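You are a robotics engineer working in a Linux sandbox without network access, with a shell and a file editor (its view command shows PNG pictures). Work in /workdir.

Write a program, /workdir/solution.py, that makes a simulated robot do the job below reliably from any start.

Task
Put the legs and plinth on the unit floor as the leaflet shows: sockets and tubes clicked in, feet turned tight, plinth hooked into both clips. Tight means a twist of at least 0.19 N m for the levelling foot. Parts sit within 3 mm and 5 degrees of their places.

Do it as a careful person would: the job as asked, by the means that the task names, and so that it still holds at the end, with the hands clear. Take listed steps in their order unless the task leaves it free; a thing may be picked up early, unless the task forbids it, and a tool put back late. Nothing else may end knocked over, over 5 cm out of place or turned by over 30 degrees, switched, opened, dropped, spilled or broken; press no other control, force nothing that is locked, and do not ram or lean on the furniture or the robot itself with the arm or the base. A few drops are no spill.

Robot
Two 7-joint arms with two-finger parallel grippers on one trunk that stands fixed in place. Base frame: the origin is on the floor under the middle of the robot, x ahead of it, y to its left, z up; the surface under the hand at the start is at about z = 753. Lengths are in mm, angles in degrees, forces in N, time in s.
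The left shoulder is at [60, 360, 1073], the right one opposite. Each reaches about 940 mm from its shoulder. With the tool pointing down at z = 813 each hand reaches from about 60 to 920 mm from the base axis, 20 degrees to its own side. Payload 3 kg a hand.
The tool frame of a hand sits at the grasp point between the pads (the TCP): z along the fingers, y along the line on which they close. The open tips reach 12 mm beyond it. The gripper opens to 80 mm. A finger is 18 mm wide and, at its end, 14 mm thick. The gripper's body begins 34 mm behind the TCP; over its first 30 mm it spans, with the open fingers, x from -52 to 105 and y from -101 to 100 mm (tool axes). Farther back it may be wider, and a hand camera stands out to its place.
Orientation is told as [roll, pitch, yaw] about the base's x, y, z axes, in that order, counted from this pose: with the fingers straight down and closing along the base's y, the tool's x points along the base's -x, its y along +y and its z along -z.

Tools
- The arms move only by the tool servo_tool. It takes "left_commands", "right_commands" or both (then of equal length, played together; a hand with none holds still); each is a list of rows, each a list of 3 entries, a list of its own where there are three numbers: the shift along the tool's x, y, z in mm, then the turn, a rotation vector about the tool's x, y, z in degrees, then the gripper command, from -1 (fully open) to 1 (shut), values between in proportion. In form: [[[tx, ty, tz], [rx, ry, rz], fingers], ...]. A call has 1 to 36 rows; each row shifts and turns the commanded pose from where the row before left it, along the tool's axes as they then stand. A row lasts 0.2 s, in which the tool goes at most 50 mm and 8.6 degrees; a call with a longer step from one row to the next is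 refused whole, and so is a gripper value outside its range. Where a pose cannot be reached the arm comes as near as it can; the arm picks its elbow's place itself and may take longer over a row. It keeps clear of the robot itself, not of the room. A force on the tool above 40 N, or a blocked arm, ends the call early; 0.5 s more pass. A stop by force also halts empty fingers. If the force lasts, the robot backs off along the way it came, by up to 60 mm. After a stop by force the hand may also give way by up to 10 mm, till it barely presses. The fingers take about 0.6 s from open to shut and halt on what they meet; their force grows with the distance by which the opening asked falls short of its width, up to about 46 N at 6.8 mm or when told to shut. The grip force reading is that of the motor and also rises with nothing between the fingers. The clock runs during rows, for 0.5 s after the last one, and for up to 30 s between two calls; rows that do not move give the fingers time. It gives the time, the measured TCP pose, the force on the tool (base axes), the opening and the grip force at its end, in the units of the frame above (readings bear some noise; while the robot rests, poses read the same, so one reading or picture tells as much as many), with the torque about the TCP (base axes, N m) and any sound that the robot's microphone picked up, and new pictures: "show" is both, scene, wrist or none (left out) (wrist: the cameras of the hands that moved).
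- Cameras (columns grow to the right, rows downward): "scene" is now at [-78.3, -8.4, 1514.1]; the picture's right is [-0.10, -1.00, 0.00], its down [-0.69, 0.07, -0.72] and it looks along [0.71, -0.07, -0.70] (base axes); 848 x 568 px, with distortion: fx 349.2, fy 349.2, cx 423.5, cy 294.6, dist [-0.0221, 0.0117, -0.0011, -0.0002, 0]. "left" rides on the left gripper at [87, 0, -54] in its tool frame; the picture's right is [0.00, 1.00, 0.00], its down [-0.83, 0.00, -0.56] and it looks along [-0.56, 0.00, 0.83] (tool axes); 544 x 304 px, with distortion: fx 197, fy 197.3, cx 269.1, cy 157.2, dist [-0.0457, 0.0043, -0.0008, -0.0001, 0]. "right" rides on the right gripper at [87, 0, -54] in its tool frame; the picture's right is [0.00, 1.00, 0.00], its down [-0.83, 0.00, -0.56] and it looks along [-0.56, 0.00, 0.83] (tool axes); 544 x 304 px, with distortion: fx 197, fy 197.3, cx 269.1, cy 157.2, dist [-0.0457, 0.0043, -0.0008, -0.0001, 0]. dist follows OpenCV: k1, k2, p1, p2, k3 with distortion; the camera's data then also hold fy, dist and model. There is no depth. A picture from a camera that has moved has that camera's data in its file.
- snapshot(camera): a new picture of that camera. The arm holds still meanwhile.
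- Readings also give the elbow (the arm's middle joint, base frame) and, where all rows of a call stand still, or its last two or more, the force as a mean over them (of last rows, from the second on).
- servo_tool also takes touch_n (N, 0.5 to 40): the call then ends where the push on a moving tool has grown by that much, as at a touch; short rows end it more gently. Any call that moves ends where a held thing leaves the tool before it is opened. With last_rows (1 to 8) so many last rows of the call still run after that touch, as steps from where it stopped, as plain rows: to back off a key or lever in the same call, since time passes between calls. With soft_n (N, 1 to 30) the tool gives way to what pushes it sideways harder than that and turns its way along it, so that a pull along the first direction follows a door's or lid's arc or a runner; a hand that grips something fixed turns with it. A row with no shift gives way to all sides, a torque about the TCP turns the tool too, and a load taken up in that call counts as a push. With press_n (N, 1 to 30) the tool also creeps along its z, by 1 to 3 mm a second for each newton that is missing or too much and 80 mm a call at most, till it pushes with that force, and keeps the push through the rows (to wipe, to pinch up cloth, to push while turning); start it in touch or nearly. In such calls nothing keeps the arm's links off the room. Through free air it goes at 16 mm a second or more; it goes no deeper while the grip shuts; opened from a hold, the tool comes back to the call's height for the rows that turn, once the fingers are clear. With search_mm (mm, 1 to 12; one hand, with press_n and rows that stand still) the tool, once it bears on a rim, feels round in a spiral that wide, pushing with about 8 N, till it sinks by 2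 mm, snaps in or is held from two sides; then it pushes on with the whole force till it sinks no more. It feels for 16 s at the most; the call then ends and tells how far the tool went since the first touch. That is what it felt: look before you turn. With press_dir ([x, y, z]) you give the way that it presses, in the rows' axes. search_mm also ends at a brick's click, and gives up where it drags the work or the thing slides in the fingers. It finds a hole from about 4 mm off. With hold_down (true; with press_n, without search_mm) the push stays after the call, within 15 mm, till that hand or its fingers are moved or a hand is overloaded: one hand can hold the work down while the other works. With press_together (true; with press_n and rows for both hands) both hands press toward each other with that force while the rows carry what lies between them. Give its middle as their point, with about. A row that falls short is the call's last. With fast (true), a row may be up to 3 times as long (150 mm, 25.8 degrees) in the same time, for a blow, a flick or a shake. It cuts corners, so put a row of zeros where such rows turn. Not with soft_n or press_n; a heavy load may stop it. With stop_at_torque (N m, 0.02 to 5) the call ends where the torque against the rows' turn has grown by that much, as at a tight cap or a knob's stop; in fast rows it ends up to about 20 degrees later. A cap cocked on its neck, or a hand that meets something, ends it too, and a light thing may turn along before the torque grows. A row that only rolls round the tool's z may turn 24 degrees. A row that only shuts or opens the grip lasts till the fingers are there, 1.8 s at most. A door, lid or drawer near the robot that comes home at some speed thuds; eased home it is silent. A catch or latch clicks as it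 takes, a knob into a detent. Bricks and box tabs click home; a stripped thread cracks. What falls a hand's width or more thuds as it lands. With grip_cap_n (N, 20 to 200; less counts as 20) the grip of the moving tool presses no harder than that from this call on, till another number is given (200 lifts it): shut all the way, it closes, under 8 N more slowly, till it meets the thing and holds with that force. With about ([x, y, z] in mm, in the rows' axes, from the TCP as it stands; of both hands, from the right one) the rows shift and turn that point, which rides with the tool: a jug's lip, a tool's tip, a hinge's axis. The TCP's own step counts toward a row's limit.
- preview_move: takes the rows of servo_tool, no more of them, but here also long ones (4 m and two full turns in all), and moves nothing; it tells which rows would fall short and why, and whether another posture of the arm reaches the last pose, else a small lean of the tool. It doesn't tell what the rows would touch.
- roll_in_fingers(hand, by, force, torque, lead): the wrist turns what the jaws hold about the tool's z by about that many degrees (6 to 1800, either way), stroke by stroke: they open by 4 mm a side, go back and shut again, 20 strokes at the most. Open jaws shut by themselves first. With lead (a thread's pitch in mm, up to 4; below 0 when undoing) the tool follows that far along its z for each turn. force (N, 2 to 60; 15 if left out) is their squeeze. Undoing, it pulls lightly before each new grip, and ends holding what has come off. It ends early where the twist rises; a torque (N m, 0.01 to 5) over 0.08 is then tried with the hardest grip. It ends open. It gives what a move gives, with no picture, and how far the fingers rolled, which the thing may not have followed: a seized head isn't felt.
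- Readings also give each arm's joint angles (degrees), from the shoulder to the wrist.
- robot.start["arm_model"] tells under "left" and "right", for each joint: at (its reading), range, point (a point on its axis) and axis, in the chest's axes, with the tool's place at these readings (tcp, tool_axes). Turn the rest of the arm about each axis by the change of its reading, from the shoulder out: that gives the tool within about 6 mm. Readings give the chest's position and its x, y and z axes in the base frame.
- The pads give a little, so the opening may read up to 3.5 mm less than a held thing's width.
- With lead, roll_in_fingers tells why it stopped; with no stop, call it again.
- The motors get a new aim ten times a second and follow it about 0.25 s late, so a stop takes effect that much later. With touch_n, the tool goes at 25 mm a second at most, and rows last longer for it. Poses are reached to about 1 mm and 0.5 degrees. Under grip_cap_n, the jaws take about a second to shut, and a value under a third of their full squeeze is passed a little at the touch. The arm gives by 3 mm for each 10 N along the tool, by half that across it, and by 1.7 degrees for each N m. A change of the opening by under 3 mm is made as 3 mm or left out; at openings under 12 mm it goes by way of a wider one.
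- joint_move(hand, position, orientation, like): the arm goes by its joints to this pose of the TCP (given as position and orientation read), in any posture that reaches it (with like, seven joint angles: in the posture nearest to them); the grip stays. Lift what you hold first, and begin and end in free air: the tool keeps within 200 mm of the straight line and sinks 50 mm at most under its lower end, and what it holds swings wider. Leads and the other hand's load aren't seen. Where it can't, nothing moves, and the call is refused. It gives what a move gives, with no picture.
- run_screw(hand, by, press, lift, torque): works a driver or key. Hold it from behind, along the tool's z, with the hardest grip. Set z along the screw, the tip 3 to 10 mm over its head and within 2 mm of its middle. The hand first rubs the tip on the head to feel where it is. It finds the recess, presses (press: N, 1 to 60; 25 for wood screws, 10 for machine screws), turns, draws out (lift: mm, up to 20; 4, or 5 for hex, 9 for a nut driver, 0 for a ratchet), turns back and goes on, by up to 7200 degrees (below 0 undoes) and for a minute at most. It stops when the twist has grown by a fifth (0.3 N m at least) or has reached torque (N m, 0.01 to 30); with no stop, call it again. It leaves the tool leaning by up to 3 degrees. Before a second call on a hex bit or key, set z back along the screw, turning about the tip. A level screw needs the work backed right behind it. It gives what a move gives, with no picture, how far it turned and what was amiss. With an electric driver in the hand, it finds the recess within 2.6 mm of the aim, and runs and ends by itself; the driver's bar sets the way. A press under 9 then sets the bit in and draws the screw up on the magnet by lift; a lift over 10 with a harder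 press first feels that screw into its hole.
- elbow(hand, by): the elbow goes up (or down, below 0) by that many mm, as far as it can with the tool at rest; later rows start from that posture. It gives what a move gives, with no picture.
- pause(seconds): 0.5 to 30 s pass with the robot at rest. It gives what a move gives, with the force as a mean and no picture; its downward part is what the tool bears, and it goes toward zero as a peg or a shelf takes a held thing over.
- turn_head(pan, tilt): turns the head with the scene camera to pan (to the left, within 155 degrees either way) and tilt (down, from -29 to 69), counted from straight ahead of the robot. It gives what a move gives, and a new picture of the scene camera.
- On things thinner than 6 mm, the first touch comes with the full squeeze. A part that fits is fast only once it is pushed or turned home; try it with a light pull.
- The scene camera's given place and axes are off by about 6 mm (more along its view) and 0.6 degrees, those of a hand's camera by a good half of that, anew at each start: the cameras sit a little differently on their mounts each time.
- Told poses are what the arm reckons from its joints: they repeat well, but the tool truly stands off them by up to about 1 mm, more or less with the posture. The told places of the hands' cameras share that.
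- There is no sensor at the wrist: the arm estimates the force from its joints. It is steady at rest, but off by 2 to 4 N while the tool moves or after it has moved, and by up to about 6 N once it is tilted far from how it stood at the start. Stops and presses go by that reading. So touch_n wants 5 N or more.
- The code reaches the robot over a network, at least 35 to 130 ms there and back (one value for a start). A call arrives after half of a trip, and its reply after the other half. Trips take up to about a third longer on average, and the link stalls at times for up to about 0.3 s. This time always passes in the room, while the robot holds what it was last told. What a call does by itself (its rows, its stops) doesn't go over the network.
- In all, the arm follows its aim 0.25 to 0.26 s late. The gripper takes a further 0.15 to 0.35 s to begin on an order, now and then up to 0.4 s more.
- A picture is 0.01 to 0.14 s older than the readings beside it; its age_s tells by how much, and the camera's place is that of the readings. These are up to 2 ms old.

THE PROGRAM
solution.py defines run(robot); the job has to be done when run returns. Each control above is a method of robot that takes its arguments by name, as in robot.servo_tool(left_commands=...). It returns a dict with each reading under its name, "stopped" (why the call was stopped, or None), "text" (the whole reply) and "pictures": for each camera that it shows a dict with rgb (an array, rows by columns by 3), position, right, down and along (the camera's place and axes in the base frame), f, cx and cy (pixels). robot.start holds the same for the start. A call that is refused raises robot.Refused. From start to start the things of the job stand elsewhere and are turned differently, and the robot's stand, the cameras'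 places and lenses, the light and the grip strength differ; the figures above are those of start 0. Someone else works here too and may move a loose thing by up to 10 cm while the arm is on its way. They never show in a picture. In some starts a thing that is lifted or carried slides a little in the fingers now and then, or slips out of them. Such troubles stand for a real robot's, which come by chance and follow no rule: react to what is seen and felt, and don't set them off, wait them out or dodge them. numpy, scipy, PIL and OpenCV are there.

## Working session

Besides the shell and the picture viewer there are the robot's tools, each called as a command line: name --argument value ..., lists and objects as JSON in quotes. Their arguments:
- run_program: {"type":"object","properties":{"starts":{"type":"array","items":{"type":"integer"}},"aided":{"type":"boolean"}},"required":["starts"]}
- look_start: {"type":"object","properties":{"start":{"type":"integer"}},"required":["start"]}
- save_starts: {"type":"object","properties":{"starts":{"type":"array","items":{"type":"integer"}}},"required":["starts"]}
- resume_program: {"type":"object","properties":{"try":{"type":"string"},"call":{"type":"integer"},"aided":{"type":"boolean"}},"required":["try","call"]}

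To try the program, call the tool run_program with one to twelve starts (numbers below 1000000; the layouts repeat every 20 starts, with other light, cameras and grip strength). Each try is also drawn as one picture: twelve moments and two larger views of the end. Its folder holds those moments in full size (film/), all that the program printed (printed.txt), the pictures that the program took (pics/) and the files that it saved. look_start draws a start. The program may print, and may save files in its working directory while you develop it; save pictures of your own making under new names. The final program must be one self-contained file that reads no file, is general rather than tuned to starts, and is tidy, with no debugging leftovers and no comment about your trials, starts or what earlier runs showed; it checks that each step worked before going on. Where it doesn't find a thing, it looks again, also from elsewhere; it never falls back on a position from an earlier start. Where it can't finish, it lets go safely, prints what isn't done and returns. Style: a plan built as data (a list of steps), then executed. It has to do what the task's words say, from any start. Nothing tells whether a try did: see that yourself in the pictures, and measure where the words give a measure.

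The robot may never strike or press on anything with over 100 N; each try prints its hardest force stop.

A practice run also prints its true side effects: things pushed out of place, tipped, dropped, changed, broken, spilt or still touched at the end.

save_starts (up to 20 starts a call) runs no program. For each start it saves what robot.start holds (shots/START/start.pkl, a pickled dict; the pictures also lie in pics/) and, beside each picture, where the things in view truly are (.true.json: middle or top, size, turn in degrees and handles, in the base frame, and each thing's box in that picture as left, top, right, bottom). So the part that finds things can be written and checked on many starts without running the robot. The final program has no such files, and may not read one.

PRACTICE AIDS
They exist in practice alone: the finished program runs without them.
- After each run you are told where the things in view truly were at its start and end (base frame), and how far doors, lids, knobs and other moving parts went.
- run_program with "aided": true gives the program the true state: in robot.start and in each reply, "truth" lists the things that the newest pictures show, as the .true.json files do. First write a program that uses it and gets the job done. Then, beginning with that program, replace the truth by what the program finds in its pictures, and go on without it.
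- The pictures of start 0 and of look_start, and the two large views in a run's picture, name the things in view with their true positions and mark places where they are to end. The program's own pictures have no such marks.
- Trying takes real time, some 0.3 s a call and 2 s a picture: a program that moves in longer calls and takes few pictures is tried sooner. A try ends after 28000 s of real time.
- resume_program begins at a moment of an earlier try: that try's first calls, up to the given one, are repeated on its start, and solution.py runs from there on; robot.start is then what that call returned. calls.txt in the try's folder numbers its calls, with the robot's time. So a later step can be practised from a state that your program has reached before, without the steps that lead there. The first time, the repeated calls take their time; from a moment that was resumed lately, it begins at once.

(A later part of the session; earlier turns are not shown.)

```bash
cd /workdir; cat src/60_steps.py; cat dev/mk.sh
```

```text
# ---------------------------------------------------------------------------- the steps

TAKES = {TUBE: SOCKET, CLIP: TUBE, FOOT: TUBE}      # what each part goes into or onto
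EYE_LEAD = 20                   # a clip starts turned back by this much, since its leg turns once the foot is tight
THREAD, THREAD_MM = 1440, 12    # the foot's thread from first bite to its end, in degrees and in mm
TIGHT = 0.19                    # N m
FIRM_PUSH, LONG_STROKE = 30, 285
PLAY = 9                        # how far a part may seem off its place when its leg leans
FOOT_GRIP = FOOT.grips[0]


def offer(cell, shape, corner, yaw=0):
    """Brings a part to just above its place, lined up by one picture of both. Returns the arm."""
    seat = spun(cell.seat(shape, corner), yaw)
    move = fetch(cell, shape, [spun(seat, spin) for spin in ALL_ROUND] if shape.round else [seat])
    arm = move.arm
    taker = cell.fitted[TAKES[shape], corner] if shape in TAKES else Body(HOLE, seat)
    arm.travel(shifted(move.goal @ arm.grip.pose, Z * (shape.entry + (16 if shape in TAKES else 44))))
    views = [arm.look()]
    measure_grip(cell, arm, views)
    seen = cell.measure(taker, views, 4, SHIFTING)
    goal = shifted(move.goal, 0 if seen is None else (seen - taker.pose)[:3, 3]) @ arm.grip.pose
    arm.glide(shifted(goal, Z * (shape.entry + 12)), shifted(goal, Z * (shape.entry + 4)))
    cell.heard = ""
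    return arm


def above_seat(cell, part, corner):
    return part.pose[2, 3] - cell.seat(part.shape, corner)[2, 3]


def lower(cell, arm, corner, rise=0.0):
    """Lets the held part sink in, to that rise over its seat, under a light push. On a rim, it feels for the way."""
    arm.sink(8)
    if above_seat(cell, arm.held, corner) > (arm.held.shape.entry + rise) / 2:
        arm.press(8, search_mm=7)


def leave(cell, arm, corner, rise=0.0):
    """Lets go of a part and looks whether it stays in its place, or by that rise above it."""
    part = arm.held
    release(arm)
    seat = shifted(cell.seat(part.shape, corner), Z * rise)
    part.pose = frame(seat[:3, 3], turn(Z, heading(part.pose[:3, 0])))
    for stations in ((), CLOSE_BY):
        views = arm.look_round(part.middle, stations) or [arm.look()]
        seen = cell.measure(part, views, 6, (3, 3, 3, 0, 0, 5))
        if seen is not None and length((seen - seat)[:3, 3]) < PLAY:
            part.pose = frame(seat[:3, 3], seen[:3, :3])
            return cell.note_fitted(part, corner)
    cell.lose(part, f"the {part.shape.name} is not in its place")


def is_there(cell, shape, corner, rise=0.0):
    """Tells whether a part that was lost lies in this place, or by that rise above it, and if so leaves it there."""
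    cell.search_for_lost()
    place = shifted(cell.seat(shape, corner), Z * rise)
    for part in cell.loose:
        if part.shape is shape and all(arm.held is not part for arm in cell.arms):
            if length((part.pose - place)[:3, 3]) < PLAY and part.tilt < 10:
                part.pose = frame(place[:3, 3], turn(Z, heading(part.pose[:3, 0])))
                cell.note_fitted(part, corner)
                return True
    return False


def click_in(cell, shape, corner):
    if "snap" in cell.heard and is_there(cell, shape, corner):
        return
    arm = offer(cell, shape, corner)
    lower(cell, arm, corner)
    for push in (lambda: arm.push(FIRM_PUSH), lambda: arm.press(FIRM_PUSH, search_mm=3),
                 lambda: arm.push(FIRM_PUSH), lambda: arm.feel(15, 40)):
        if "snap" not in cell.heard:
            push()
    if "snap" not in cell.heard:
        raise Trouble(f"the {shape.name} did not click in")
    leave(cell, arm, corner)


def slip_on_clip(cell, corner):
    if is_there(cell, CLIP, corner):
        return
    arm = offer(cell, CLIP, corner, EYE_LEAD)
    lower(cell, arm, corner)
    for force in (8, 20):
        if above_seat(cell, arm.held, corner) > 3:
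            arm.sink(force)
    if above_seat(cell, arm.held, corner) > 5:
        raise Trouble("the clip did not slide down to the collar")
    leave(cell, arm, corner)


def start_foot(cell, corner):
    """Sets a foot on its thread. One that has got there already stays: a pull on it would take the tube along."""
    if is_there(cell, FOOT, corner, THREAD_MM):
        return
    arm = offer(cell, FOOT, corner)
    lower(cell, arm, corner, THREAD_MM)
    if above_seat(cell, arm.held, corner) > THREAD_MM + 3:
        arm.push(15)
    if above_seat(cell, arm.held, corner) > THREAD_MM + 8:
        raise Trouble("the foot does not go into the tube")
    leave(cell, arm, corner, THREAD_MM)


def reach_for_foot(cell, corner):
    """Brings the open fingers of the nearer hand round a foot. Returns the arm."""
    foot = cell.fitted[FOOT, corner]
    arm = cell.nearest_arm(foot.middle)
    arm.set_opening(FOOT_GRIP.opening)
    arm.travel(arm.posed(carry(foot.pose, FOOT_GRIP.pose[:3, 3] + Z * HOVER)))
    arm.glide(shifted(arm.aim, -Z * HOVER), row_mm=12)
    return arm


def grip_foot(cell, arm, corner, twist):
    """With the open fingers round a foot: turns the hand to that twist, and grips the foot right over its hole."""
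    arm.roll(twist - arm.twist(arm.aim))
    arm.glide(arm.posed(carry(cell.fitted[FOOT, corner].pose, FOOT_GRIP.pose[:3, 3]), twist=twist))
    arm.set_opening(0)
    if abs(arm.read("opening") - FOOT_GRIP.width) > 3.5:
        arm.set_opening(FOOT_GRIP.opening)
        raise Trouble("the fingers did not get hold of the foot")


def leave_plumb(cell, arm, corner):
    """A leg has play in its socket. Two grips across each other set it plumb; then the hand rises and looks."""
    first = np.clip(arm.twist(arm.aim), arm.twist_range[0] + 90, arm.twist_range[1])
    for twist in (first, first - 90):
        grip_foot(cell, arm, corner, twist)
        arm.set_opening(FOOT_GRIP.opening)
    arm.glide(shifted(arm.aim, Z * HOVER))
    foot = cell.fitted[FOOT, corner]
    seen = cell.measure(foot, [arm.look()], 6, (3, 3, 6, 0, 0, 0))
    if seen is None or above_seat(cell, foot.at(seen), corner) > 4:
        raise Trouble("the foot has not gone down")


def stroke(cell, arm, corner, degrees, force, **options):
    """Grips a foot and turns it clockwise under a push. Tells whether the twist stopped it."""
    foot, (low, high) = cell.fitted[FOOT, corner], arm.twist_range
    twist = np.clip(arm.twist(arm.aim), low, high - degrees)
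    grip_foot(cell, arm, corner, twist)
    arm.press(force)
    stopped = arm.roll(degrees, press_n=force, **options)
    cell.turned[corner] += arm.twist(arm.pose) - twist
    foot.pose[2, 3] = cell.seat(FOOT, corner)[2, 3] + THREAD_MM * max(0, 1 - cell.turned[corner] / THREAD)
    arm.ease()
    arm.set_opening(FOOT_GRIP.opening)
    if stopped and "torque" not in stopped:
        raise Trouble(f"the turn of the foot was stopped ({stopped})")
    return bool(stopped)


def tighten(cell, corner):
    """Screws a foot down till the twist stops it. A firm push keeps the leg from turning along before that."""
    arm = reach_for_foot(cell, corner)
    while cell.turned[corner] < THREAD - 50:
        stroke(cell, arm, corner, min(LONG_STROKE, THREAD - 30 - cell.turned[corner]), 12)
    stops = (stroke(cell, arm, corner, degrees, FIRM_PUSH, row_degrees=6, stop_at_torque=TIGHT + margin)
             for degrees, margin in ((60, 0.12), (200, 0.12), (200, 0.1), (200, 0.08), (200, 0.05)))
    if not any(stops):
        raise Trouble("the foot does not get tight")
    cell.turned[corner] = max(cell.turned[corner], THREAD)
    if corner not in PINS:                      # the legs with clips get this last turn when their clips are aimed
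        stroke(cell, arm, corner, EYE_LEAD, FIRM_PUSH)
    leave_plumb(cell, arm, corner)


def see_eye(cell, corner, views):
    """How far the views show a clip's eye turned back from the plinth's side, or None where it does not show."""
    clip, forward = cell.fitted[CLIP, corner], cell.seat(CLIP, corner)
    sights = cell.sights(clip, views)
    poses = np.array([spun(forward, yaw) for yaw in range(0, 360, 6)])
    shares = coloured_share(sights, np.array([carry(pose, EYE_STALK) for pose in poses]))
    guesses = [clip.at(pose) for pose in poses[shares > max(0.6, shares.max() - 0.2)]]
    seen, quality = best_match(guesses, sights, 3, (3, 3, 0, 0, 0, 10)) if guesses else (None, 0)
    if quality > CONFIRMED:
        clip.pose = frame(forward[:3, 3], seen.pose[:3, :3])
        return wrap(heading(clip.pose[:3, 0]) - heading(forward[:3, 0]))


def look_for_eye(cell, arm, corner):
    """Turns the hand over a foot till its camera sees the clip's eye from the side that it is on; as see_eye."""
    clip = cell.fitted[CLIP, corner]
    facing = np.clip(arm.twist(frame(arm.aim[:3, 3], axes_along(-Z, clip.pose[:3, 0]))), *arm.twist_range)
    for twist in (facing, *np.linspace(*arm.twist_range, 5)):
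        arm.roll(twist - arm.twist(arm.aim))
        turned = see_eye(cell, corner, [arm.look()])
        if turned is not None and angle_between(clip.pose[:3, 0], arm.pose[:3, 0]) < 70:
            return turned
    raise Trouble("cannot see the clip's eye")


def aim_eye(cell, corner):
    """Turns the tight foot on, so that the leg and its clip follow, till the eye points to the plinth's side."""
    arm = reach_for_foot(cell, corner)
    for _ in range(12):
        lacking = (look_for_eye(cell, arm, corner) + 2) % 360 - 2
        if lacking < 1.5:
            leave_plumb(cell, arm, corner)
            return cell.aimed.add(corner)
        stroke(cell, arm, corner, min(LONG_STROKE, lacking), FIRM_PUSH)
    raise Trouble("the clip's eye does not come round to the plinth's side")


def look_at_end(cell, arm):
    """Views of the plinth's place at the end that is on this arm's side."""
    target = carry(cell.seat(PLINTH, "front"), (-20, arm.side * 80, 60))
    return arm.look_round(target, [(210, 10, arm.side * twist) for twist in (-60, 45, 85, 120)])


def error_of(cell, views, corners):
    """How far the views show the sockets at these corners, which cannot move, off their places."""
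    sockets = [cell.fitted[SOCKET, corner] for corner in corners]
    seen = [cell.measure(socket, views, 3, SHIFTING) for socket in sockets]
    shifts = [(pose - socket.pose)[:3, 3] for pose, socket in zip(seen, sockets) if pose is not None]
    return np.mean(shifts or [np.zeros(3)], axis=0)


def see_plinth(cell, plinth):
    """Looks at the plinth from both ends. Tells how far it is off its place, or None unless it is in both clips."""
    seat = cell.seat(PLINTH, "front")
    if any(arm.held for arm in cell.arms) or length((plinth.pose - seat)[:3, 3]) > PLAY:
        return None
    views = [view for arm in cell.arms for view in look_at_end(cell, cell.use(arm))]
    sights = cell.sights(plinth, views)
    guesses = [plinth.at(seat @ frame(Z * rise, turn(X, tip))) for rise in (0, 6, 12) for tip in (0, -3, 3)]
    seen, quality = best_match(guesses, sights, 10, FREE)
    if quality < CONFIRMED:
        cell.lose(plinth, "the plinth is not in its place")
    for corner, pin in PINS.items():
        turned = see_eye(cell, corner, views)
        if turned is None or length(carry(cell.fitted[CLIP, corner].pose, EYE) - carry(seen.pose, pin)) > 7:
            plinth.pose = seen.pose
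            return None
    seen.pose = frame((*seen.pose[:2, 3], seat[2, 3]), turn(Z, heading(seen.pose[:3, 0])))
    fit(seen, sights, (3, 3, 0, 0, 0, 2))
    return (seen.pose - seat)[:3, 3] - error_of(cell, views, PINS)


def lower_plinth(cell):
    """One hand carries the plinth; the other one's camera tells how it hangs in the fingers."""
    seat = cell.seat(PLINTH, "front")
    if cell.aimed != set(PINS):                 # a failed hooking may have turned the clips
        fetch(cell, PLINTH, [seat])
        let_go(cell)
        for corner in PINS:
            aim_eye(cell, corner)
    arm = fetch(cell, PLINTH, [seat]).arm
    watcher = cell.other(arm)
    arm.travel(shifted(seat @ arm.grip.pose, Z * (PLINTH.entry + 12)))
    views = look_at_end(cell, watcher)
    measure_grip(cell, arm, views)
    goal = shifted(seat, error_of(cell, views, ["front " + watcher.name]))
    watcher.park()
    arm.glide(shifted(goal @ arm.grip.pose, Z * (PLINTH.entry + 4)), within=0.6)
    cell.aimed.clear()
    lower(cell, arm, "front")
    if above_seat(cell, arm.held, "front") > 5:
        raise Trouble("the plinth's pins did not go into the eyes")
    release(arm)


def shift_plinth(cell, plinth, shift):
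    """Grips the hooked plinth as it was held before, and moves it within the play of its pins."""
    arm, goal = cell.use(cell.last_arm), shifted(plinth.pose, shift)
    arm.travel(above(plinth.pose @ arm.grip.pose, HOVER))
    grasp(cell, arm, plinth, arm.grip)
    arm.glide(shifted(goal @ arm.grip.pose, 2 * Z), within=0.6)
    arm.sink(8)
    release(arm)


def hook_plinth(cell):
    for allowed in (1.4, 1.4, 1.6, 2.0, 2.5):
        cell.search_for_lost()
        plinth = next(part for part in cell.loose if part.shape is PLINTH)
        off = see_plinth(cell, plinth)
        if off is None:
            lower_plinth(cell)
        elif length(off) < allowed:
            return cell.note_fitted(plinth, "front")
        else:
            shift_plinth(cell, plinth, -off)
    raise Trouble("the plinth does not stay in its place")


def clear_hands(cell):
    for arm in cell.arms:
        arm.park()


def back_off(cell):
    """After a trouble: no push stays on, empty fingers open, and both hands rise out of the work."""
    for arm in cell.arms:
        arm.ease()
        if not arm.held:
            arm.set_opening(max(arm.asked_opening, arm.read("opening") + 16))
        arm.aim = arm.pose
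        if arm.aim[2, 3] < ROUGH_LEVEL + 180:
            arm.glide(shifted(arm.aim, Z * 45), row_mm=12)


# ---------------------------------------------------------------------------- the plan

TRIES = 8


@dataclass
class Step:
    text: str
    action: callable
    arguments: tuple = ()


PLAN = [Step("find the unit floor", find_floor),
        Step("find the parts", find_parts),
        *(Step(f"click in the {corner} socket", click_in, (SOCKET, corner)) for corner in HOLES),
        *(Step(f"click in the {corner} tube", click_in, (TUBE, corner)) for corner in HOLES),
        *(Step(f"slip a clip onto the {corner} tube", slip_on_clip, (corner,)) for corner in PINS),
        *(step for corner in HOLES for step in (Step(f"set the {corner} foot into its tube", start_foot, (corner,)),
                                                Step(f"turn the {corner} foot tight", tighten, (corner,)))),
        *(Step(f"aim the {corner} clip at the plinth's side", aim_eye, (corner,)) for corner in PINS),
        Step("hook the plinth into both clips", hook_plinth),
        Step("take the hands clear", clear_hands)]
GIVING_UP = [Step("back off", back_off), Step("lay down what is held", let_go), PLAN[-1]]


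def attempt(cell, step):
    for count in range(TRIES):
        try:
            if count:
                back_off(cell)
            step.action(cell, *step.arguments)
            return True
        except (Trouble, ValueError, cell.robot.Refused) as trouble:
            print(f"Trying to {step.text}: {trouble}.")
    return False


def run(robot):
    cell, undone = Cell(robot), []
    for index, step in enumerate(PLAN):
        if not attempt(cell, step):
            undone = PLAN[index:-1] + [step for step in GIVING_UP if not attempt(cell, step)]
            break
    if undone:
        print("Not done: " + "; ".join(step.text for step in undone) + ".")
    else:
        print("Done: sockets and tubes clicked in, feet tight, plinth hooked into both clips.")
#!/bin/sh
# dev/mk.sh [trace] [extra files]
cd /workdir; cat src/*.py > solution.py
if [ "$1" = trace ]; then shift; cat dev/trace.py "$@" >> solution.py; fi
python3 -c "import ast;ast.parse(open('solution.py').read())"; wc -l solution.py
```

```bash
cd /workdir; cat dev/trace.py; echo ------; cat runs/029_start13/printed.txt | head -40; wc -l runs/029_start13/log.txt; sed -n 1,5p runs/029_start13/log.txt
```

```text
# ---- dev only
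import pickle, time, traceback
def say(*a):
    with open('log.txt','a') as f: print(*[np.round(x,2).tolist() if isinstance(x,(np.ndarray,float,np.floating)) else x for x in a],file=f)
class Traced:
    """dev proxy: logs every call and keeps every picture"""
    def __init__(s,robot):
        s.r=robot; s.start=robot.start; s.Refused=robot.Refused; s.n=0; s.last=robot.start; s.truth=None
        pickle.dump(robot.start,open('start.pkl','wb'))
    def __getattr__(s,name):
        def call(**k):
            l=getattr(s.r,name)(**k); s.n+=1
            if name=='servo_tool':
                h='left' if 'left_commands' in k else 'right'; s.last=l
                extra=[x[:110] for x in l["text"].split('\n') if not x.startswith(('left_','right_','chest','head','time','pictures','stops so')) and 'joints allow' not in x]
                o={a:b for a,b in k.items() if a!='press_dir' and 'commands' not in a}
                say(f"  #{s.n} {l['time']} {h[0]}{len(k[h+'_commands'])} {o or ''} p={l[h+'_position']} o={l[h+'_orientation']} F={l[h+'_contact_force']} Mz={l[h+'_moment'][2]} op={l[h+'_opening']} q467={[l[h+'_joint angles'][i] for i in (3,5,6)]} {extra or ''}".replace(', ',','))
            if name=='preview_move' and 'short' in l['text']: say(f'  #{s.n} preview',l['text'][:150])
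            for cam,p in (l.get('pictures') or {}).items():
                pickle.dump(dict(pic=p,cam=cam,reading={a:b for a,b in s.last.items() if a not in('pictures','arm_model')},truth=l.get('truth')),open(f'v{s.n:04d}_{cam}.pkl','wb')); say(f'  #{s.n} picture {cam}')
                s.truth=l.get('truth')
            return l
        return call
NAME={'socket':'leg socket','tube':'leg tube','foot':'levelling foot','clip':'plinth clip','plinth':'plinth board'}
def describe(b):
    out=f"{b.shape.name} {b.middle.round(1).tolist()} tilt {b.tilt:.0f} yaw {heading(b.pose[:3,0]):.1f}"
    T=[t for t in (R.truth or []) if t['name']==NAME.get(b.shape.name)]
    if T:
        t=min(T,key=lambda t:length(t['centre']-b.middle)); out+=f" ERR {(b.middle-t['centre']).round(1).tolist()} ttilt {t['tilt']}"+('' if b.shape.round else f" tyaw {wrap(t['yaw']+90)}")
    return out
def traced(name,show):
    f=globals()[name]
    def g(*a,**k):
        t=time.process_time(); r=f(*a,**k); show(r,a,time.process_time()-t); return r
    globals()[name]=g
import sys as _sys
def _bm(r,a,t):
    who=_sys._getframe(2).f_code.co_name
    if who not in('calibrate','find','settle','<listcomp>','match_expected','g'): say('    MATCH',who,describe(r[0]),f'q {r[1]:.2f}')
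traced('best_match',_bm); traced('match_expected',_bm)
traced('find',lambda r,a,t:[say('    FIND',[s.name for s in a[0]],len(r),f'{t:.1f}s')]+[say('       ',describe(b),f'q {q:.2f} g {b.ground:.0f}') for q,b in r])
traced('choose_move',lambda r,a,t:say('    MOVE',r and ('fit' if r.fits else f'rest {r.goal[:3,3].round()} {angle_between(r.goal[:3,2],Z):.0f}'),f'{t:.1f}s',r and (r.arm.name,describe(r.part),r.grip.pose[:3,3].round().tolist(),'pitch',round(angle_between(r.grip.pose[:3,2],-Z)),'twists',[round(float(r.arm.twist(p@r.grip.pose))) for p in(r.part.pose,r.goal)],'spare',[round(float(r.arm.spare_reach(p@r.grip.pose))) for p in(r.part.pose,r.goal)])))
traced('stroke',lambda r,a,t:say('    STROKE',a[2],a[3],a[4],'stop',r,'turned',a[0].turned[a[2]]))
_look=Arm.look
def look(self):
    v=_look(self); v.n=R.n; return v
Arm.look=look
FITS=[]
def keep(who,cell,body,views,**k):
    FITS.append(dict(who=who,shape=body.shape.name,pose=body.pose.copy(),ground=body.ground,ns=[v.n for v in views],things=[(t.shape.name,t.pose.copy(),t.ground) for t in cell.things if t is not body],**k))
    pickle.dump(FITS,open('fits.pkl','wb'))
_measure=Cell.measure
def measure(self,body,views,*a,**k):
    keep(_sys._getframe(1).f_code.co_name,self,body,views); say('    PRIOR',_sys._getframe(1).f_code.co_name,describe(body)); return _measure(self,body,views,*a,**k)
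Cell.measure=measure
_mg=measure_grip
def measure_grip(cell,arm,views):
    keep('grip',cell,arm.held,views,tool=arm.pose); say('    PRIOR grip',describe(arm.held)); return _mg(cell,arm,views)
traced('see_plinth',lambda r,a,t:say('    PINS OFF',r))
traced('feel_level',lambda r,a,t:say('    LEVEL',r))
traced('calibrate',lambda r,a,t:say('    CAL',a[1].pose[:3,3],heading(a[1].pose[:3,0])))
_attempt=attempt
def attempt(cell,step):
    say('STEP',step.text,'#',R.n); ok=_attempt(cell,step)
    try: pickle.dump({'cams':{a.name:(a.camera.white,a.camera.fix) for a in cell.arms},'floor':cell.floor.pose},open('cams.pkl','wb'))
    except Exception: pass
    return ok
_print=print
def print(*a,**k):
    if not k: say('TROUBLE',*a); a=(f'#{R.n}',)+tuple(str(x)[:200] for x in a)
    _print(*a,**k)
_run=run
def run(robot):
    global R
    R=Traced(robot)
    try: _run(R)
    except Exception: say(traceback.format_exc()); raise
------
#104 Trying to click in the back right socket: the socket slipped out of the left hand.
#157 Trying to click in the back left socket: the socket slipped out of the left hand.
#180 Trying to click in the back left socket: the socket had to be drawn clear.
#368 Trying to click in the back left socket: cannot find a socket.
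#467 Trying to click in the back left socket: the socket is no longer where it was.
#688 Trying to click in the front left socket: the socket is no longer where it was.
#718 Trying to click in the front left socket: the socket slipped out of the left hand.
#776 Trying to click in the front right tube: the tube slipped out of the right hand.
#877 Trying to click in the back right tube: the tube slipped out of the right hand.
#919 Trying to click in the back left tube: there is no way to take a tube to its place.
#922 Trying to click in the back left tube: there is no way to take a tube to its place.
#924 Trying to click in the back left tube: there is no way to take a tube to its place.
#925 Trying to click in the back left tube: there is no way to take a tube to its place.
#925 Trying to click in the back left tube: there is no way to take a tube to its place.
#925 Trying to click in the back left tube: there is no way to take a tube to its place.
#925 Trying to click in the back left tube: there is no way to take a tube to its place.
#925 Trying to click in the back left tube: there is no way to take a tube to its place.
#925 FAILED click in the back left tube
#928 Trying to click in the front left tube: there is no way to take a tube to its place.
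#928 Trying to click in the front left tube: there is no way to take a tube to its place.
#928 Trying to click in the front left tube: there is no way to take a tube to its place.
#928 Trying to click in the front left tube: there is no way to take a tube to its place.
#928 Trying to click in the front left tube: there is no way to take a tube to its place.
#928 Trying to click in the front left tube: there is no way to take a tube to its place.
#928 Trying to click in the front left tube: there is no way to take a tube to its place.
#928 Trying to click in the front left tube: there is no way to take a tube to its place.
#928 FAILED click in the front left tube
#985 Trying to set the back right foot into its tube: the foot slipped out of the left hand.
#1046 Done: sockets and tubes clicked in, feet tight, plinth hooked into both clips.
1193 runs/029_start13/log.txt
STEP find the unit floor # 0
  #1 3.8 l16  p=[599.9,661.2,1023.1] o=[0.2,0.1,29.0] F=[0.4,-1.2,0.2] Mz=0.0 op=79.9 q467=[106.6,59.1,-3.0] 
  #2 8.4 r20  p=[600.2,-660.2,1023.7] o=[-0.1,-0.1,-28.8] F=[0.0,0.0,-0.8] Mz=0.17 op=79.9 q467=[106.7,59.0,-3.7] 
  #3 picture scene
    FIND ['floor'] 1 0.3s
```

```bash
cd /workdir; grep -n -v -E "^#[0-9]+ .*(servo_tool|preview_move|snapshot)" runs/029_start13/log.txt | cut -c1-200 | head -150
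```

```text
1:STEP find the unit floor # 0
2:  #1 3.8 l16  p=[599.9,661.2,1023.1] o=[0.2,0.1,29.0] F=[0.4,-1.2,0.2] Mz=0.0 op=79.9 q467=[106.6,59.1,-3.0] 
3:  #2 8.4 r20  p=[600.2,-660.2,1023.7] o=[-0.1,-0.1,-28.8] F=[0.0,0.0,-0.8] Mz=0.17 op=79.9 q467=[106.7,59.0,-3.7] 
4:  #3 picture scene
5:    FIND ['floor'] 1 0.3s
6:        floor [718.3, -65.4, 744.0] tilt 0 yaw -0.1 q 0.82 g 735
7:  #4 16.4 r29  p=[718.1,-65.0,795.2] o=[0.0,0.0,24.1] F=[-0.7,0.0,-0.3] Mz=-0.02 op=79.9 q467=[82.3,46.6,3.2] 
8:  #5 18.5 r13 {'touch_n': 7} p=[718.2,-65.9,770.5] o=[0.0,0.0,24.1] F=[0.4,0.8,-0.1] Mz=0.09 op=79.9 q467=[81.3,44.8,3.3] ['stopped in row 7 (right hand): the force on the tool changed by as much as
9:  #6 19.5 r2  p=[718.6,-65.2,794.3] o=[0.0,-0.1,24.1] F=[-0.4,-0.7,0.0] Mz=-0.05 op=79.9 q467=[82.2,46.5,3.2] 
10:    LEVEL 758.5
11:  #7 25.9 r29  p=[599.9,-659.7,1023.2] o=[0.1,0.0,-29.1] F=[0.7,0.6,0.1] Mz=-0.01 op=79.9 q467=[106.8,58.9,-3.2] 
12:  #9 32.6 l29  p=[667.3,-59.2,943.8] o=[-14.5,3.9,71.4] F=[2.5,0.6,0.7] Mz=-0.01 op=79.9 q467=[93.6,37.6,109.2] 
13:  #10 33.6 l2  p=[669.4,-60.0,945.4] o=[-14.4,3.9,71.4] F=[1.6,0.5,0.6] Mz=-0.09 op=79.9 q467=[92.9,38.1,109.2] 
14:  #11 picture left
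15:  #13 36.3 l9  p=[618.1,-24.7,919.7] o=[-26.4,-14.5,30.6] F=[1.8,-0.2,-0.2] Mz=0.0 op=79.9 q467=[118.8,6.0,77.4] 
16:  #14 picture left
17:  #16 39.8 l13  p=[678.5,-39.7,1005.6] o=[0.0,0.1,-32.7] F=[1.7,0.5,0.2] Mz=-0.08 op=79.9 q467=[72.0,70.7,7.5] 
18:  #17 picture left
19:  #19 42.0 l7  p=[715.9,-62.0,909.7] o=[0.1,0.4,-52.7] F=[1.5,-1.1,1.1] Mz=-0.17 op=79.9 q467=[56.3,69.9,-12.4] 
20:  #20 picture left
21:  #22 44.9 l10  p=[640.3,8.7,920.2] o=[26.5,-14.2,-96.2] F=[1.9,0.7,1.2] Mz=-0.07 op=79.9 q467=[116.2,9.9,-29.4] 
22:  #23 picture left
23:  #25 47.7 l9  p=[693.2,-22.4,945.8] o=[14.2,3.8,-137.5] F=[0.9,0.4,1.9] Mz=-0.1 op=79.9 q467=[90.8,44.9,-86.1] 
24:  #26 picture left
25:  #27 54.0 l28  p=[599.0,660.0,1025.6] o=[0.3,0.1,29.1] F=[0.5,-0.3,1.1] Mz=-0.07 op=79.9 q467=[106.6,59.5,4.1] 
26:  #28 55.1 l2  p=[600.4,660.0,1022.9] o=[0.1,-0.3,29.0] F=[0.4,0.5,1.5] Mz=0.01 op=79.9 q467=[107.0,58.6,4.0] 
27:  #30 61.0 r26  p=[733.1,-82.6,950.6] o=[0.1,0.0,129.0] F=[1.1,2.2,0.3] Mz=0.1 op=79.9 q467=[78.9,62.7,-100.4] 
28:  #31 picture right
29:  #33 63.9 r10  p=[629.1,-126.1,918.9] o=[-26.5,-14.6,87.4] F=[0.5,-0.1,-0.2] Mz=0.26 op=79.9 q467=[132.6,-0.4,-55.1] 
30:  #34 picture right
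31:  #36 67.4 r13  p=[675.3,-83.9,1005.3] o=[0.0,0.1,24.1] F=[0.0,-1.7,0.7] Mz=-0.02 op=79.9 q467=[93.2,61.6,1.1] 
32:  #37 picture right
33:  #39 69.7 r7  p=[714.1,-64.8,909.0] o=[0.0,0.1,4.3] F=[0.3,-0.3,0.2] Mz=0.06 op=79.9 q467=[84.4,56.0,20.3] 
34:  #40 picture right
35:  #42 72.6 r10  p=[612.7,-89.8,919.0] o=[26.7,-14.6,-39.2] F=[1.1,1.0,-1.1] Mz=0.26 op=79.9 q467=[132.7,-0.8,57.0] 
36:  #43 picture right
37:  #45 75.4 r10  p=[714.5,-41.7,950.7] o=[-0.2,0.1,-80.9] F=[-0.2,0.6,0.5] Mz=0.09 op=79.9 q467=[78.9,62.7,100.6] 
38:  #46 picture right
39:    CAL [718.78, -60.49, 758.5] -0.02
40:    FIND ['leaflet'] 1 0.3s
41:        leaflet [1024.2, -71.7, 873.5] tilt 27 yaw 1.5 q 0.85 g 740
42:    FIND ['clamp'] 1 0.5s
43:        clamp [703.7, 98.6, 750.9] tilt 1 yaw -89.7 q 0.67 g 740
44:STEP find the parts # 46
45:  #48 81.7 r13  p=[669.6,-345.3,972.7] o=[9.4,-3.3,-71.9] F=[0.0,1.7,-0.1] Mz=0.04 op=79.9 q467=[120.1,37.3,67.6] 
46:  #49 picture right
47:  #51 85.1 r13  p=[645.9,-377.1,969.1] o=[0.0,-10.0,-1.9] F=[0.3,1.2,0.3] Mz=0.16 op=79.9 q467=[125.5,35.1,-3.0] 
48:  #52 picture right
49:  #54 88.6 r13  p=[667.3,-411.3,972.5] o=[-9.5,-3.3,68.5] F=[0.1,1.1,0.1] Mz=0.11 op=79.9 q467=[120.4,36.9,-75.8] 
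50:  #55 picture right
51:  #56 92.8 r17  p=[600.1,-658.7,1022.5] o=[0.2,0.1,-29.0] F=[0.2,1.7,1.0] Mz=0.02 op=79.9 q467=[106.8,59.3,-6.1] 
52:  #58 97.3 l19  p=[674.8,299.7,973.4] o=[9.4,-3.5,-78.7] F=[1.6,0.1,0.3] Mz=-0.05 op=79.9 q467=[118.1,39.0,-61.7] 
53:  #59 picture left
54:  #61 100.8 l13  p=[647.4,270.3,969.9] o=[0.1,-10.3,-8.6] F=[1.3,0.7,2.4] Mz=-0.05 op=79.9 q467=[123.8,35.7,7.2] 
55:  #62 picture left
56:  #64 104.3 l13  p=[664.7,234.7,973.7] o=[-9.6,-3.4,61.6] F=[0.5,1.3,0.1] Mz=-0.13 op=79.9 q467=[118.5,37.9,80.0] 
57:  #65 picture left
58:    FIND ['plinth'] 1 2.0s
59:        plinth [724.1, -453.0, 807.5] tilt 0 yaw -90.0 ERR [-0.9, -2.0, 0.5] ttilt 0 tyaw -90.0 q 0.74 g 758
60:    FIND ['plinth'] 0 0.9s
61:    FIND ['socket', 'foot'] 0 3.2s
62:    FIND ['socket', 'foot'] 8 6.8s
63:        socket [599.8, 202.5, 765.5] tilt 0 yaw -4.1 ERR [-0.2, 0.5, 0.5] ttilt 0 q 0.91 g 758
64:        foot [599.5, 292.6, 770.0] tilt 0 yaw -4.7 ERR [-0.5, 0.6, 1.0] ttilt 0 q 0.91 g 758
65:        socket [684.9, 202.9, 765.5] tilt 0 yaw 15.4 ERR [-0.1, 0.9, 0.5] ttilt 0 q 0.91 g 758
66:        foot [684.2, 292.4, 770.0] tilt 0 yaw -3.2 ERR [-0.8, 0.4, 1.0] ttilt 0 q 0.90 g 758
67:        foot [768.9, 292.5, 770.0] tilt 0 yaw 9.9 ERR [-1.1, 0.5, 1.0] ttilt 0 q 0.88 g 758
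68:        socket [769.5, 202.6, 765.5] tilt 0 yaw -7.5 ERR [-0.5, 0.6, 0.5] ttilt 0 q 0.88 g 758
69:        socket [854.2, 202.6, 765.5] tilt 0 yaw 12.1 ERR [-0.8, 0.6, 0.5] ttilt 0 q 0.88 g 758
70:        foot [853.2, 292.4, 770.0] tilt 0 yaw -0.3 ERR [-1.8, 0.4, 1.0] ttilt 0 q 0.87 g 758
71:    FIND ['tube'] 4 2.8s
72:        tube [599.3, -300.9, 785.5] tilt 0 yaw -2.8 ERR [-0.7, -0.9, 0.5] ttilt 0 q 0.83 g 758
73:        tube [683.6, -300.9, 785.5] tilt 0 yaw 6.2 ERR [-1.4, -0.9, 0.5] ttilt 0 q 0.80 g 758
74:        tube [768.6, -301.1, 785.5] tilt 0 yaw -0.8 ERR [-1.4, -1.1, 0.5] ttilt 0 q 0.77 g 758
75:        tube [853.5, -300.9, 785.5] tilt 0 yaw -0.9 ERR [-1.5, -0.9, 0.5] ttilt 0 q 0.73 g 758
76:    FIND ['tube'] 0 2.3s
77:    FIND ['clip'] 2 0.8s
78:        clip [817.4, -385.0, 766.5] tilt 0 yaw -14.4 ERR [-0.6, -1.0, 0.5] ttilt 0 tyaw -15.0 q 0.75 g 758
79:        clip [646.8, -383.7, 766.5] tilt 0 yaw 20.4 ERR [-1.2, -0.7, 0.5] ttilt 0 tyaw 21.0 q 0.71 g 758
80:    FIND ['clip'] 0 0.0s
81:STEP click in the front right socket # 65
82:  #66 127.8 l19  p=[600.5,660.6,1023.1] o=[-0.3,-0.3,29.1] F=[1.3,-2.4,1.7] Mz=-0.1 op=79.9 q467=[106.9,58.4,1.1] 
83:    MOVE fit 0.0s ('right', 'socket [599.8, 202.5, 765.5] tilt 0 yaw -4.1 ERR [-0.2, 0.5, 0.5] ttilt 0', [0.0, 0.0, 25.0], 'pitch', 10, 'twists', [6, 0], 'spare', [55, 76])
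84:  #68 129.2 r1  p=[600.2,-659.1,1022.6] o=[0.2,0.0,-28.9] F=[0.0,-0.6,0.8] Mz=0.1 op=56.1 q467=[106.7,59.3,-6.2] 
85:  #69 137.1 r36  p=[599.6,203.7,819.3] o=[0.0,-10.0,40.7] F=[1.0,0.6,-0.8] Mz=0.08 op=56.1 q467=[73.4,41.4,9.0] 
86:  #70 137.9 r1  p=[599.5,203.5,819.6] o=[0.0,-10.0,40.7] F=[0.5,0.5,-0.6] Mz=0.08 op=56.1 q467=[73.5,41.4,9.0] 
87:  #71 picture right
88:    PRIOR take socket [599.8, 202.5, 765.5] tilt 0 yaw -4.1 ERR [-0.2, 0.5, 0.5] ttilt 0
89:    MATCH measure socket [599.3, 200.3, 765.5] tilt 0 yaw -3.4 ERR [-0.7, -1.7, 0.5] ttilt 0 q 0.85
90:  #72 139.2 r2  p=[598.5,201.0,811.1] o=[0.0,-10.0,41.6] F=[1.3,-0.6,-0.1] Mz=0.17 op=56.1 q467=[74.1,40.3,8.1] 
91:  #73 140.2 r2  p=[599.6,201.0,812.3] o=[0.0,-10.0,41.6] F=[1.1,-0.4,-0.7] Mz=0.13 op=56.1 q467=[73.9,40.5,8.1] 
92:  #74 141.2 r2  p=[599.4,200.0,811.2] o=[0.0,-10.0,41.6] F=[1.1,-0.2,-0.1] Mz=0.17 op=56.1 q467=[74.2,40.2,8.0] 
93:  #75 143.2 r7 {'touch_n': 12} p=[599.5,200.3,783.1] o=[0.0,-10.0,41.6] F=[0.4,1.6,0.2] Mz=0.08 op=56.1 q467=[72.6,38.5,8.1] 
94:  #76 145.1 r1  p=[599.1,200.0,783.2] o=[-0.1,-10.0,41.6] F=[0.4,1.3,-0.2] Mz=0.14 op=40.3 q467=[72.7,38.5,8.1] 
95:  #77 146.4 r3  p=[599.7,199.9,819.0] o=[0.0,-10.0,41.6] F=[-0.4,1.2,0.1] Mz=0.03 op=40.3 q467=[74.5,40.8,8.0] 
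96:  #78 150.4 r17  p=[790.3,-159.2,838.4] o=[-0.1,-9.9,14.9] F=[0.9,0.1,0.2] Mz=0.03 op=40.3 q467=[82.4,38.8,-1.1] 
97:  #79 picture right
98:    PRIOR grip socket [790.7, -159.1, 820.7] tilt 0 yaw -30.1 ERR [-1.3, -1.1, 0.7] ttilt 0
99:    MATCH measure_grip socket [791.2, -160.0, 821.0] tilt 1 yaw -29.9 ERR [-0.8, -2.0, 1.0] ttilt 0 q 0.83
100:    PRIOR offer hole [790.8, -158.5, 758.4] tilt 0 yaw -0.0
101:    MATCH measure hole [790.8, -159.6, 758.4] tilt 0 yaw -0.0 q 0.76
102:  #80 152.1 r4  p=[789.4,-159.0,798.1] o=[0.2,-10.8,14.9] F=[0.6,-0.3,0.0] Mz=0.19 op=40.3 q467=[82.2,34.3,-1.4] 
103:  #81 154.1 r7 {'press_n': 8} p=[789.9,-158.9,789.8] o=[0.2,-10.7,14.9] F=[-2.2,-0.9,6.2] Mz=0.23 op=40.3 q467=[81.5,33.9,-1.4] 
104:  #82 156.1 r7 {'press_n': 8} p=[789.9,-158.9,789.3] o=[0.2,-10.7,14.9] F=[-3.0,-1.2,7.9] Mz=0.23 op=40.3 q467=[81.4,33.8,-1.4] 
105:  #83 172.9 r3 {'press_n': 8,'search_mm': 7} p=[791.3,-157.7,786.4] o=[-0.9,-9.5,14.2] F=[-7.0,-1.9,8.3] Mz=0.06 op=40.3 q467=[79.4,36.1,0.5] ['the right tool went since the first touch: [1.4,1.0,
106:  #84 175.2 r8 {'press_n': 30,'soft_n': 3} p=[790.6,-158.3,782.7] o=[-0.5,-11.4,14.2] F=[-1.1,-3.0,28.9] Mz=0.27 op=40.3 q467=[81.3,32.6,0.2] ['heard: snap']
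107:  #85 176.8 r5 {'press_n': 4,'soft_n': 4} p=[790.5,-158.3,782.7] o=[-0.6,-11.4,13.7] F=[2.7,-0.7,5.7] Mz=0.02 op=40.3 q467=[81.5,32.5,0.8] 
108:  #86 178.4 r1  p=[790.5,-158.3,782.7] o=[-0.6,-11.4,13.6] F=[0.8,-1.0,0.2] Mz=0.12 op=56.1 q467=[81.5,32.5,0.9] 
109:  #87 179.6 r2  p=[788.8,-158.2,814.4] o=[-1.4,-11.0,13.8] F=[0.8,0.0,1.2] Mz=0.07 op=56.1 q467=[83.3,35.0,1.6] 
110:  #88 180.6 r2  p=[790.2,-157.7,818.5] o=[-0.4,-11.3,13.6] F=[0.5,-0.9,0.6] Mz=0.18 op=56.1 q467=[83.1,35.1,0.9] 
111:  #89 picture right
112:    PRIOR leave socket [790.8, -158.5, 765.5] tilt 0 yaw -31.2 ERR [-1.2, -0.5, 0.5] ttilt 0
113:    MATCH measure socket [791.7, -159.6, 765.1] tilt 0 yaw -31.2 ERR [-0.3, -1.6, 0.1] ttilt 0 q 0.88
114:STEP click in the back right socket # 89
115:  #90 186.7 r26  p=[599.1,-659.6,1022.4] o=[0.0,0.2,-29.2] F=[0.5,0.3,0.5] Mz=0.07 op=56.1 q467=[106.9,59.2,-4.3] 
116:    MOVE fit 0.0s ('left', 'socket [684.9, 202.9, 765.5] tilt 0 yaw 15.4 ERR [-0.1, 0.9, 0.5] ttilt 0', [0.0, 0.0, 25.0], 'pitch', 0, 'twists', [1, 2], 'spare', [157, 40])
117:  #92 188.2 l1  p=[600.5,660.7,1023.2] o=[-0.1,0.0,29.1] F=[1.1,0.1,0.8] Mz=-0.11 op=56.1 q467=[106.7,58.8,1.2] 
118:  #93 193.5 l23  p=[686.2,203.0,819.9] o=[0.2,-0.1,-14.5] F=[1.4,-0.9,2.8] Mz=0.02 op=56.1 q467=[104.6,39.9,11.7] 
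119:  #94 picture left
120:    PRIOR take socket [684.9, 202.9, 765.5] tilt 0 yaw 15.4 ERR [-0.1, 0.9, 0.5] ttilt 0
121:    MATCH measure socket [685.5, 202.8, 765.5] tilt 0 yaw 15.2 ERR [0.5, 0.8, 0.5] ttilt 0 q 0.87
122:  #95 194.7 l2  p=[686.2,203.4,812.5] o=[0.2,-0.1,-14.5] F=[-0.3,-1.3,2.8] Mz=-0.03 op=56.1 q467=[104.4,39.3,11.9] 
123:  #96 195.7 l2  p=[686.0,202.3,811.2] o=[-0.3,-0.2,-15.0] F=[-0.3,-1.3,2.2] Mz=0.01 op=56.1 q467=[104.4,39.0,11.2] 
124:  #97 196.7 l2  p=[685.4,203.4,811.3] o=[0.1,0.4,-15.0] F=[0.3,-0.8,1.5] Mz=-0.04 op=56.1 q467=[104.1,39.8,11.3] 
125:  #98 198.8 l7 {'touch_n': 12} p=[685.2,202.4,783.6] o=[0.2,-0.1,-14.5] F=[1.5,-0.1,1.9] Mz=0.01 op=56.1 q467=[103.6,36.7,12.7] 
126:  #99 200.5 l1  p=[685.3,202.5,783.9] o=[-0.1,-0.3,-14.6] F=[0.7,0.9,1.3] Mz=0.01 op=39.9 q467=[103.8,36.5,12.3] 
127:  #100 201.7 l3  p=[685.4,202.5,820.2] o=[-0.2,-0.3,-14.5] F=[0.2,-0.5,-0.2] Mz=-0.07 op=39.9 q467=[104.9,39.5,11.3] 
128:  #102 204.4 l10  p=[885.1,123.4,835.9] o=[3.7,-30.0,-22.9] F=[1.5,0.6,-1.2] Mz=-0.11 op=39.9 q467=[61.1,24.9,6.4] 
129:DROPPED socket at [885.19, 122.77, 835.0]
130:  #103 205.7 l1  p=[885.1,123.5,836.1] o=[3.6,-30.0,-22.9] F=[1.5,0.6,-0.9] Mz=-0.11 op=57.1 q467=[61.1,24.9,6.4] 
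131:  #104 207.1 l1  p=[885.1,123.4,836.1] o=[3.6,-30.0,-22.9] F=[1.5,0.6,-0.9] Mz=-0.09 op=0.0 q467=[61.1,24.9,6.4] 
132:TROUBLE Trying to click in the back right socket: the socket slipped out of the left hand.
133:  #105 208.3 l1  p=[885.1,123.4,836.1] o=[3.6,-30.0,-22.9] F=[1.5,0.6,-0.9] Mz=-0.1 op=15.8 q467=[61.1,24.9,6.4] 
134:  #106 209.9 l5  p=[885.0,123.2,881.0] o=[3.6,-30.0,-22.9] F=[1.5,-0.8,0.1] Mz=-0.06 op=15.8 q467=[63.9,27.5,6.0] 
135:  #107 210.9 r1  p=[599.4,-659.4,1022.7] o=[0.0,0.2,-29.1] F=[1.3,-0.7,2.0] Mz=0.01 op=71.9 q467=[106.8,59.2,-4.3] 
136:  #109 214.5 l14  p=[855.4,166.7,973.3] o=[9.3,-3.4,-86.2] F=[1.5,-0.4,1.9] Mz=-0.04 op=15.8 q467=[51.1,66.5,-63.1] 
137:  #110 picture left
138:  #112 218.0 l13  p=[824.6,141.3,969.2] o=[-0.2,-10.0,-15.9] F=[1.7,1.1,0.4] Mz=-0.03 op=15.8 q467=[65.4,59.0,8.4] 
139:  #113 picture left
140:  #115 221.5 l13  p=[837.1,103.1,973.0] o=[-9.5,-3.1,54.3] F=[0.0,0.8,0.9] Mz=-0.06 op=15.8 q467=[52.1,64.0,75.7] 
141:  #116 picture left
142:    FIND ['socket'] 1 2.0s
143:        socket [901.6, 114.0, 760.8] tilt 29 yaw 13.5 ERR [-0.4, 0.0, 0.8] ttilt 29 q 0.71 g 740
144:  #118 225.7 l7  p=[860.1,135.5,871.1] o=[-22.2,-12.1,46.1] F=[2.1,-0.2,-1.3] Mz=0.0 op=15.8 q467=[71.3,28.6,65.7] 
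145:  #119 picture left
146:  #121 230.4 l19  p=[855.7,118.8,870.5] o=[22.0,-12.3,-78.9] F=[1.6,0.5,-0.2] Mz=-0.16 op=15.8 q467=[69.3,33.6,-40.2] 
147:  #122 picture left
148:    FIND ['socket'] 1 1.6s
149:        socket [901.8, 114.4, 760.8] tilt 29 yaw 13.4 ERR [-0.2, 0.4, 0.8] ttilt 29 q 0.63 g 740
150:    MOVE None 1.2s None
```

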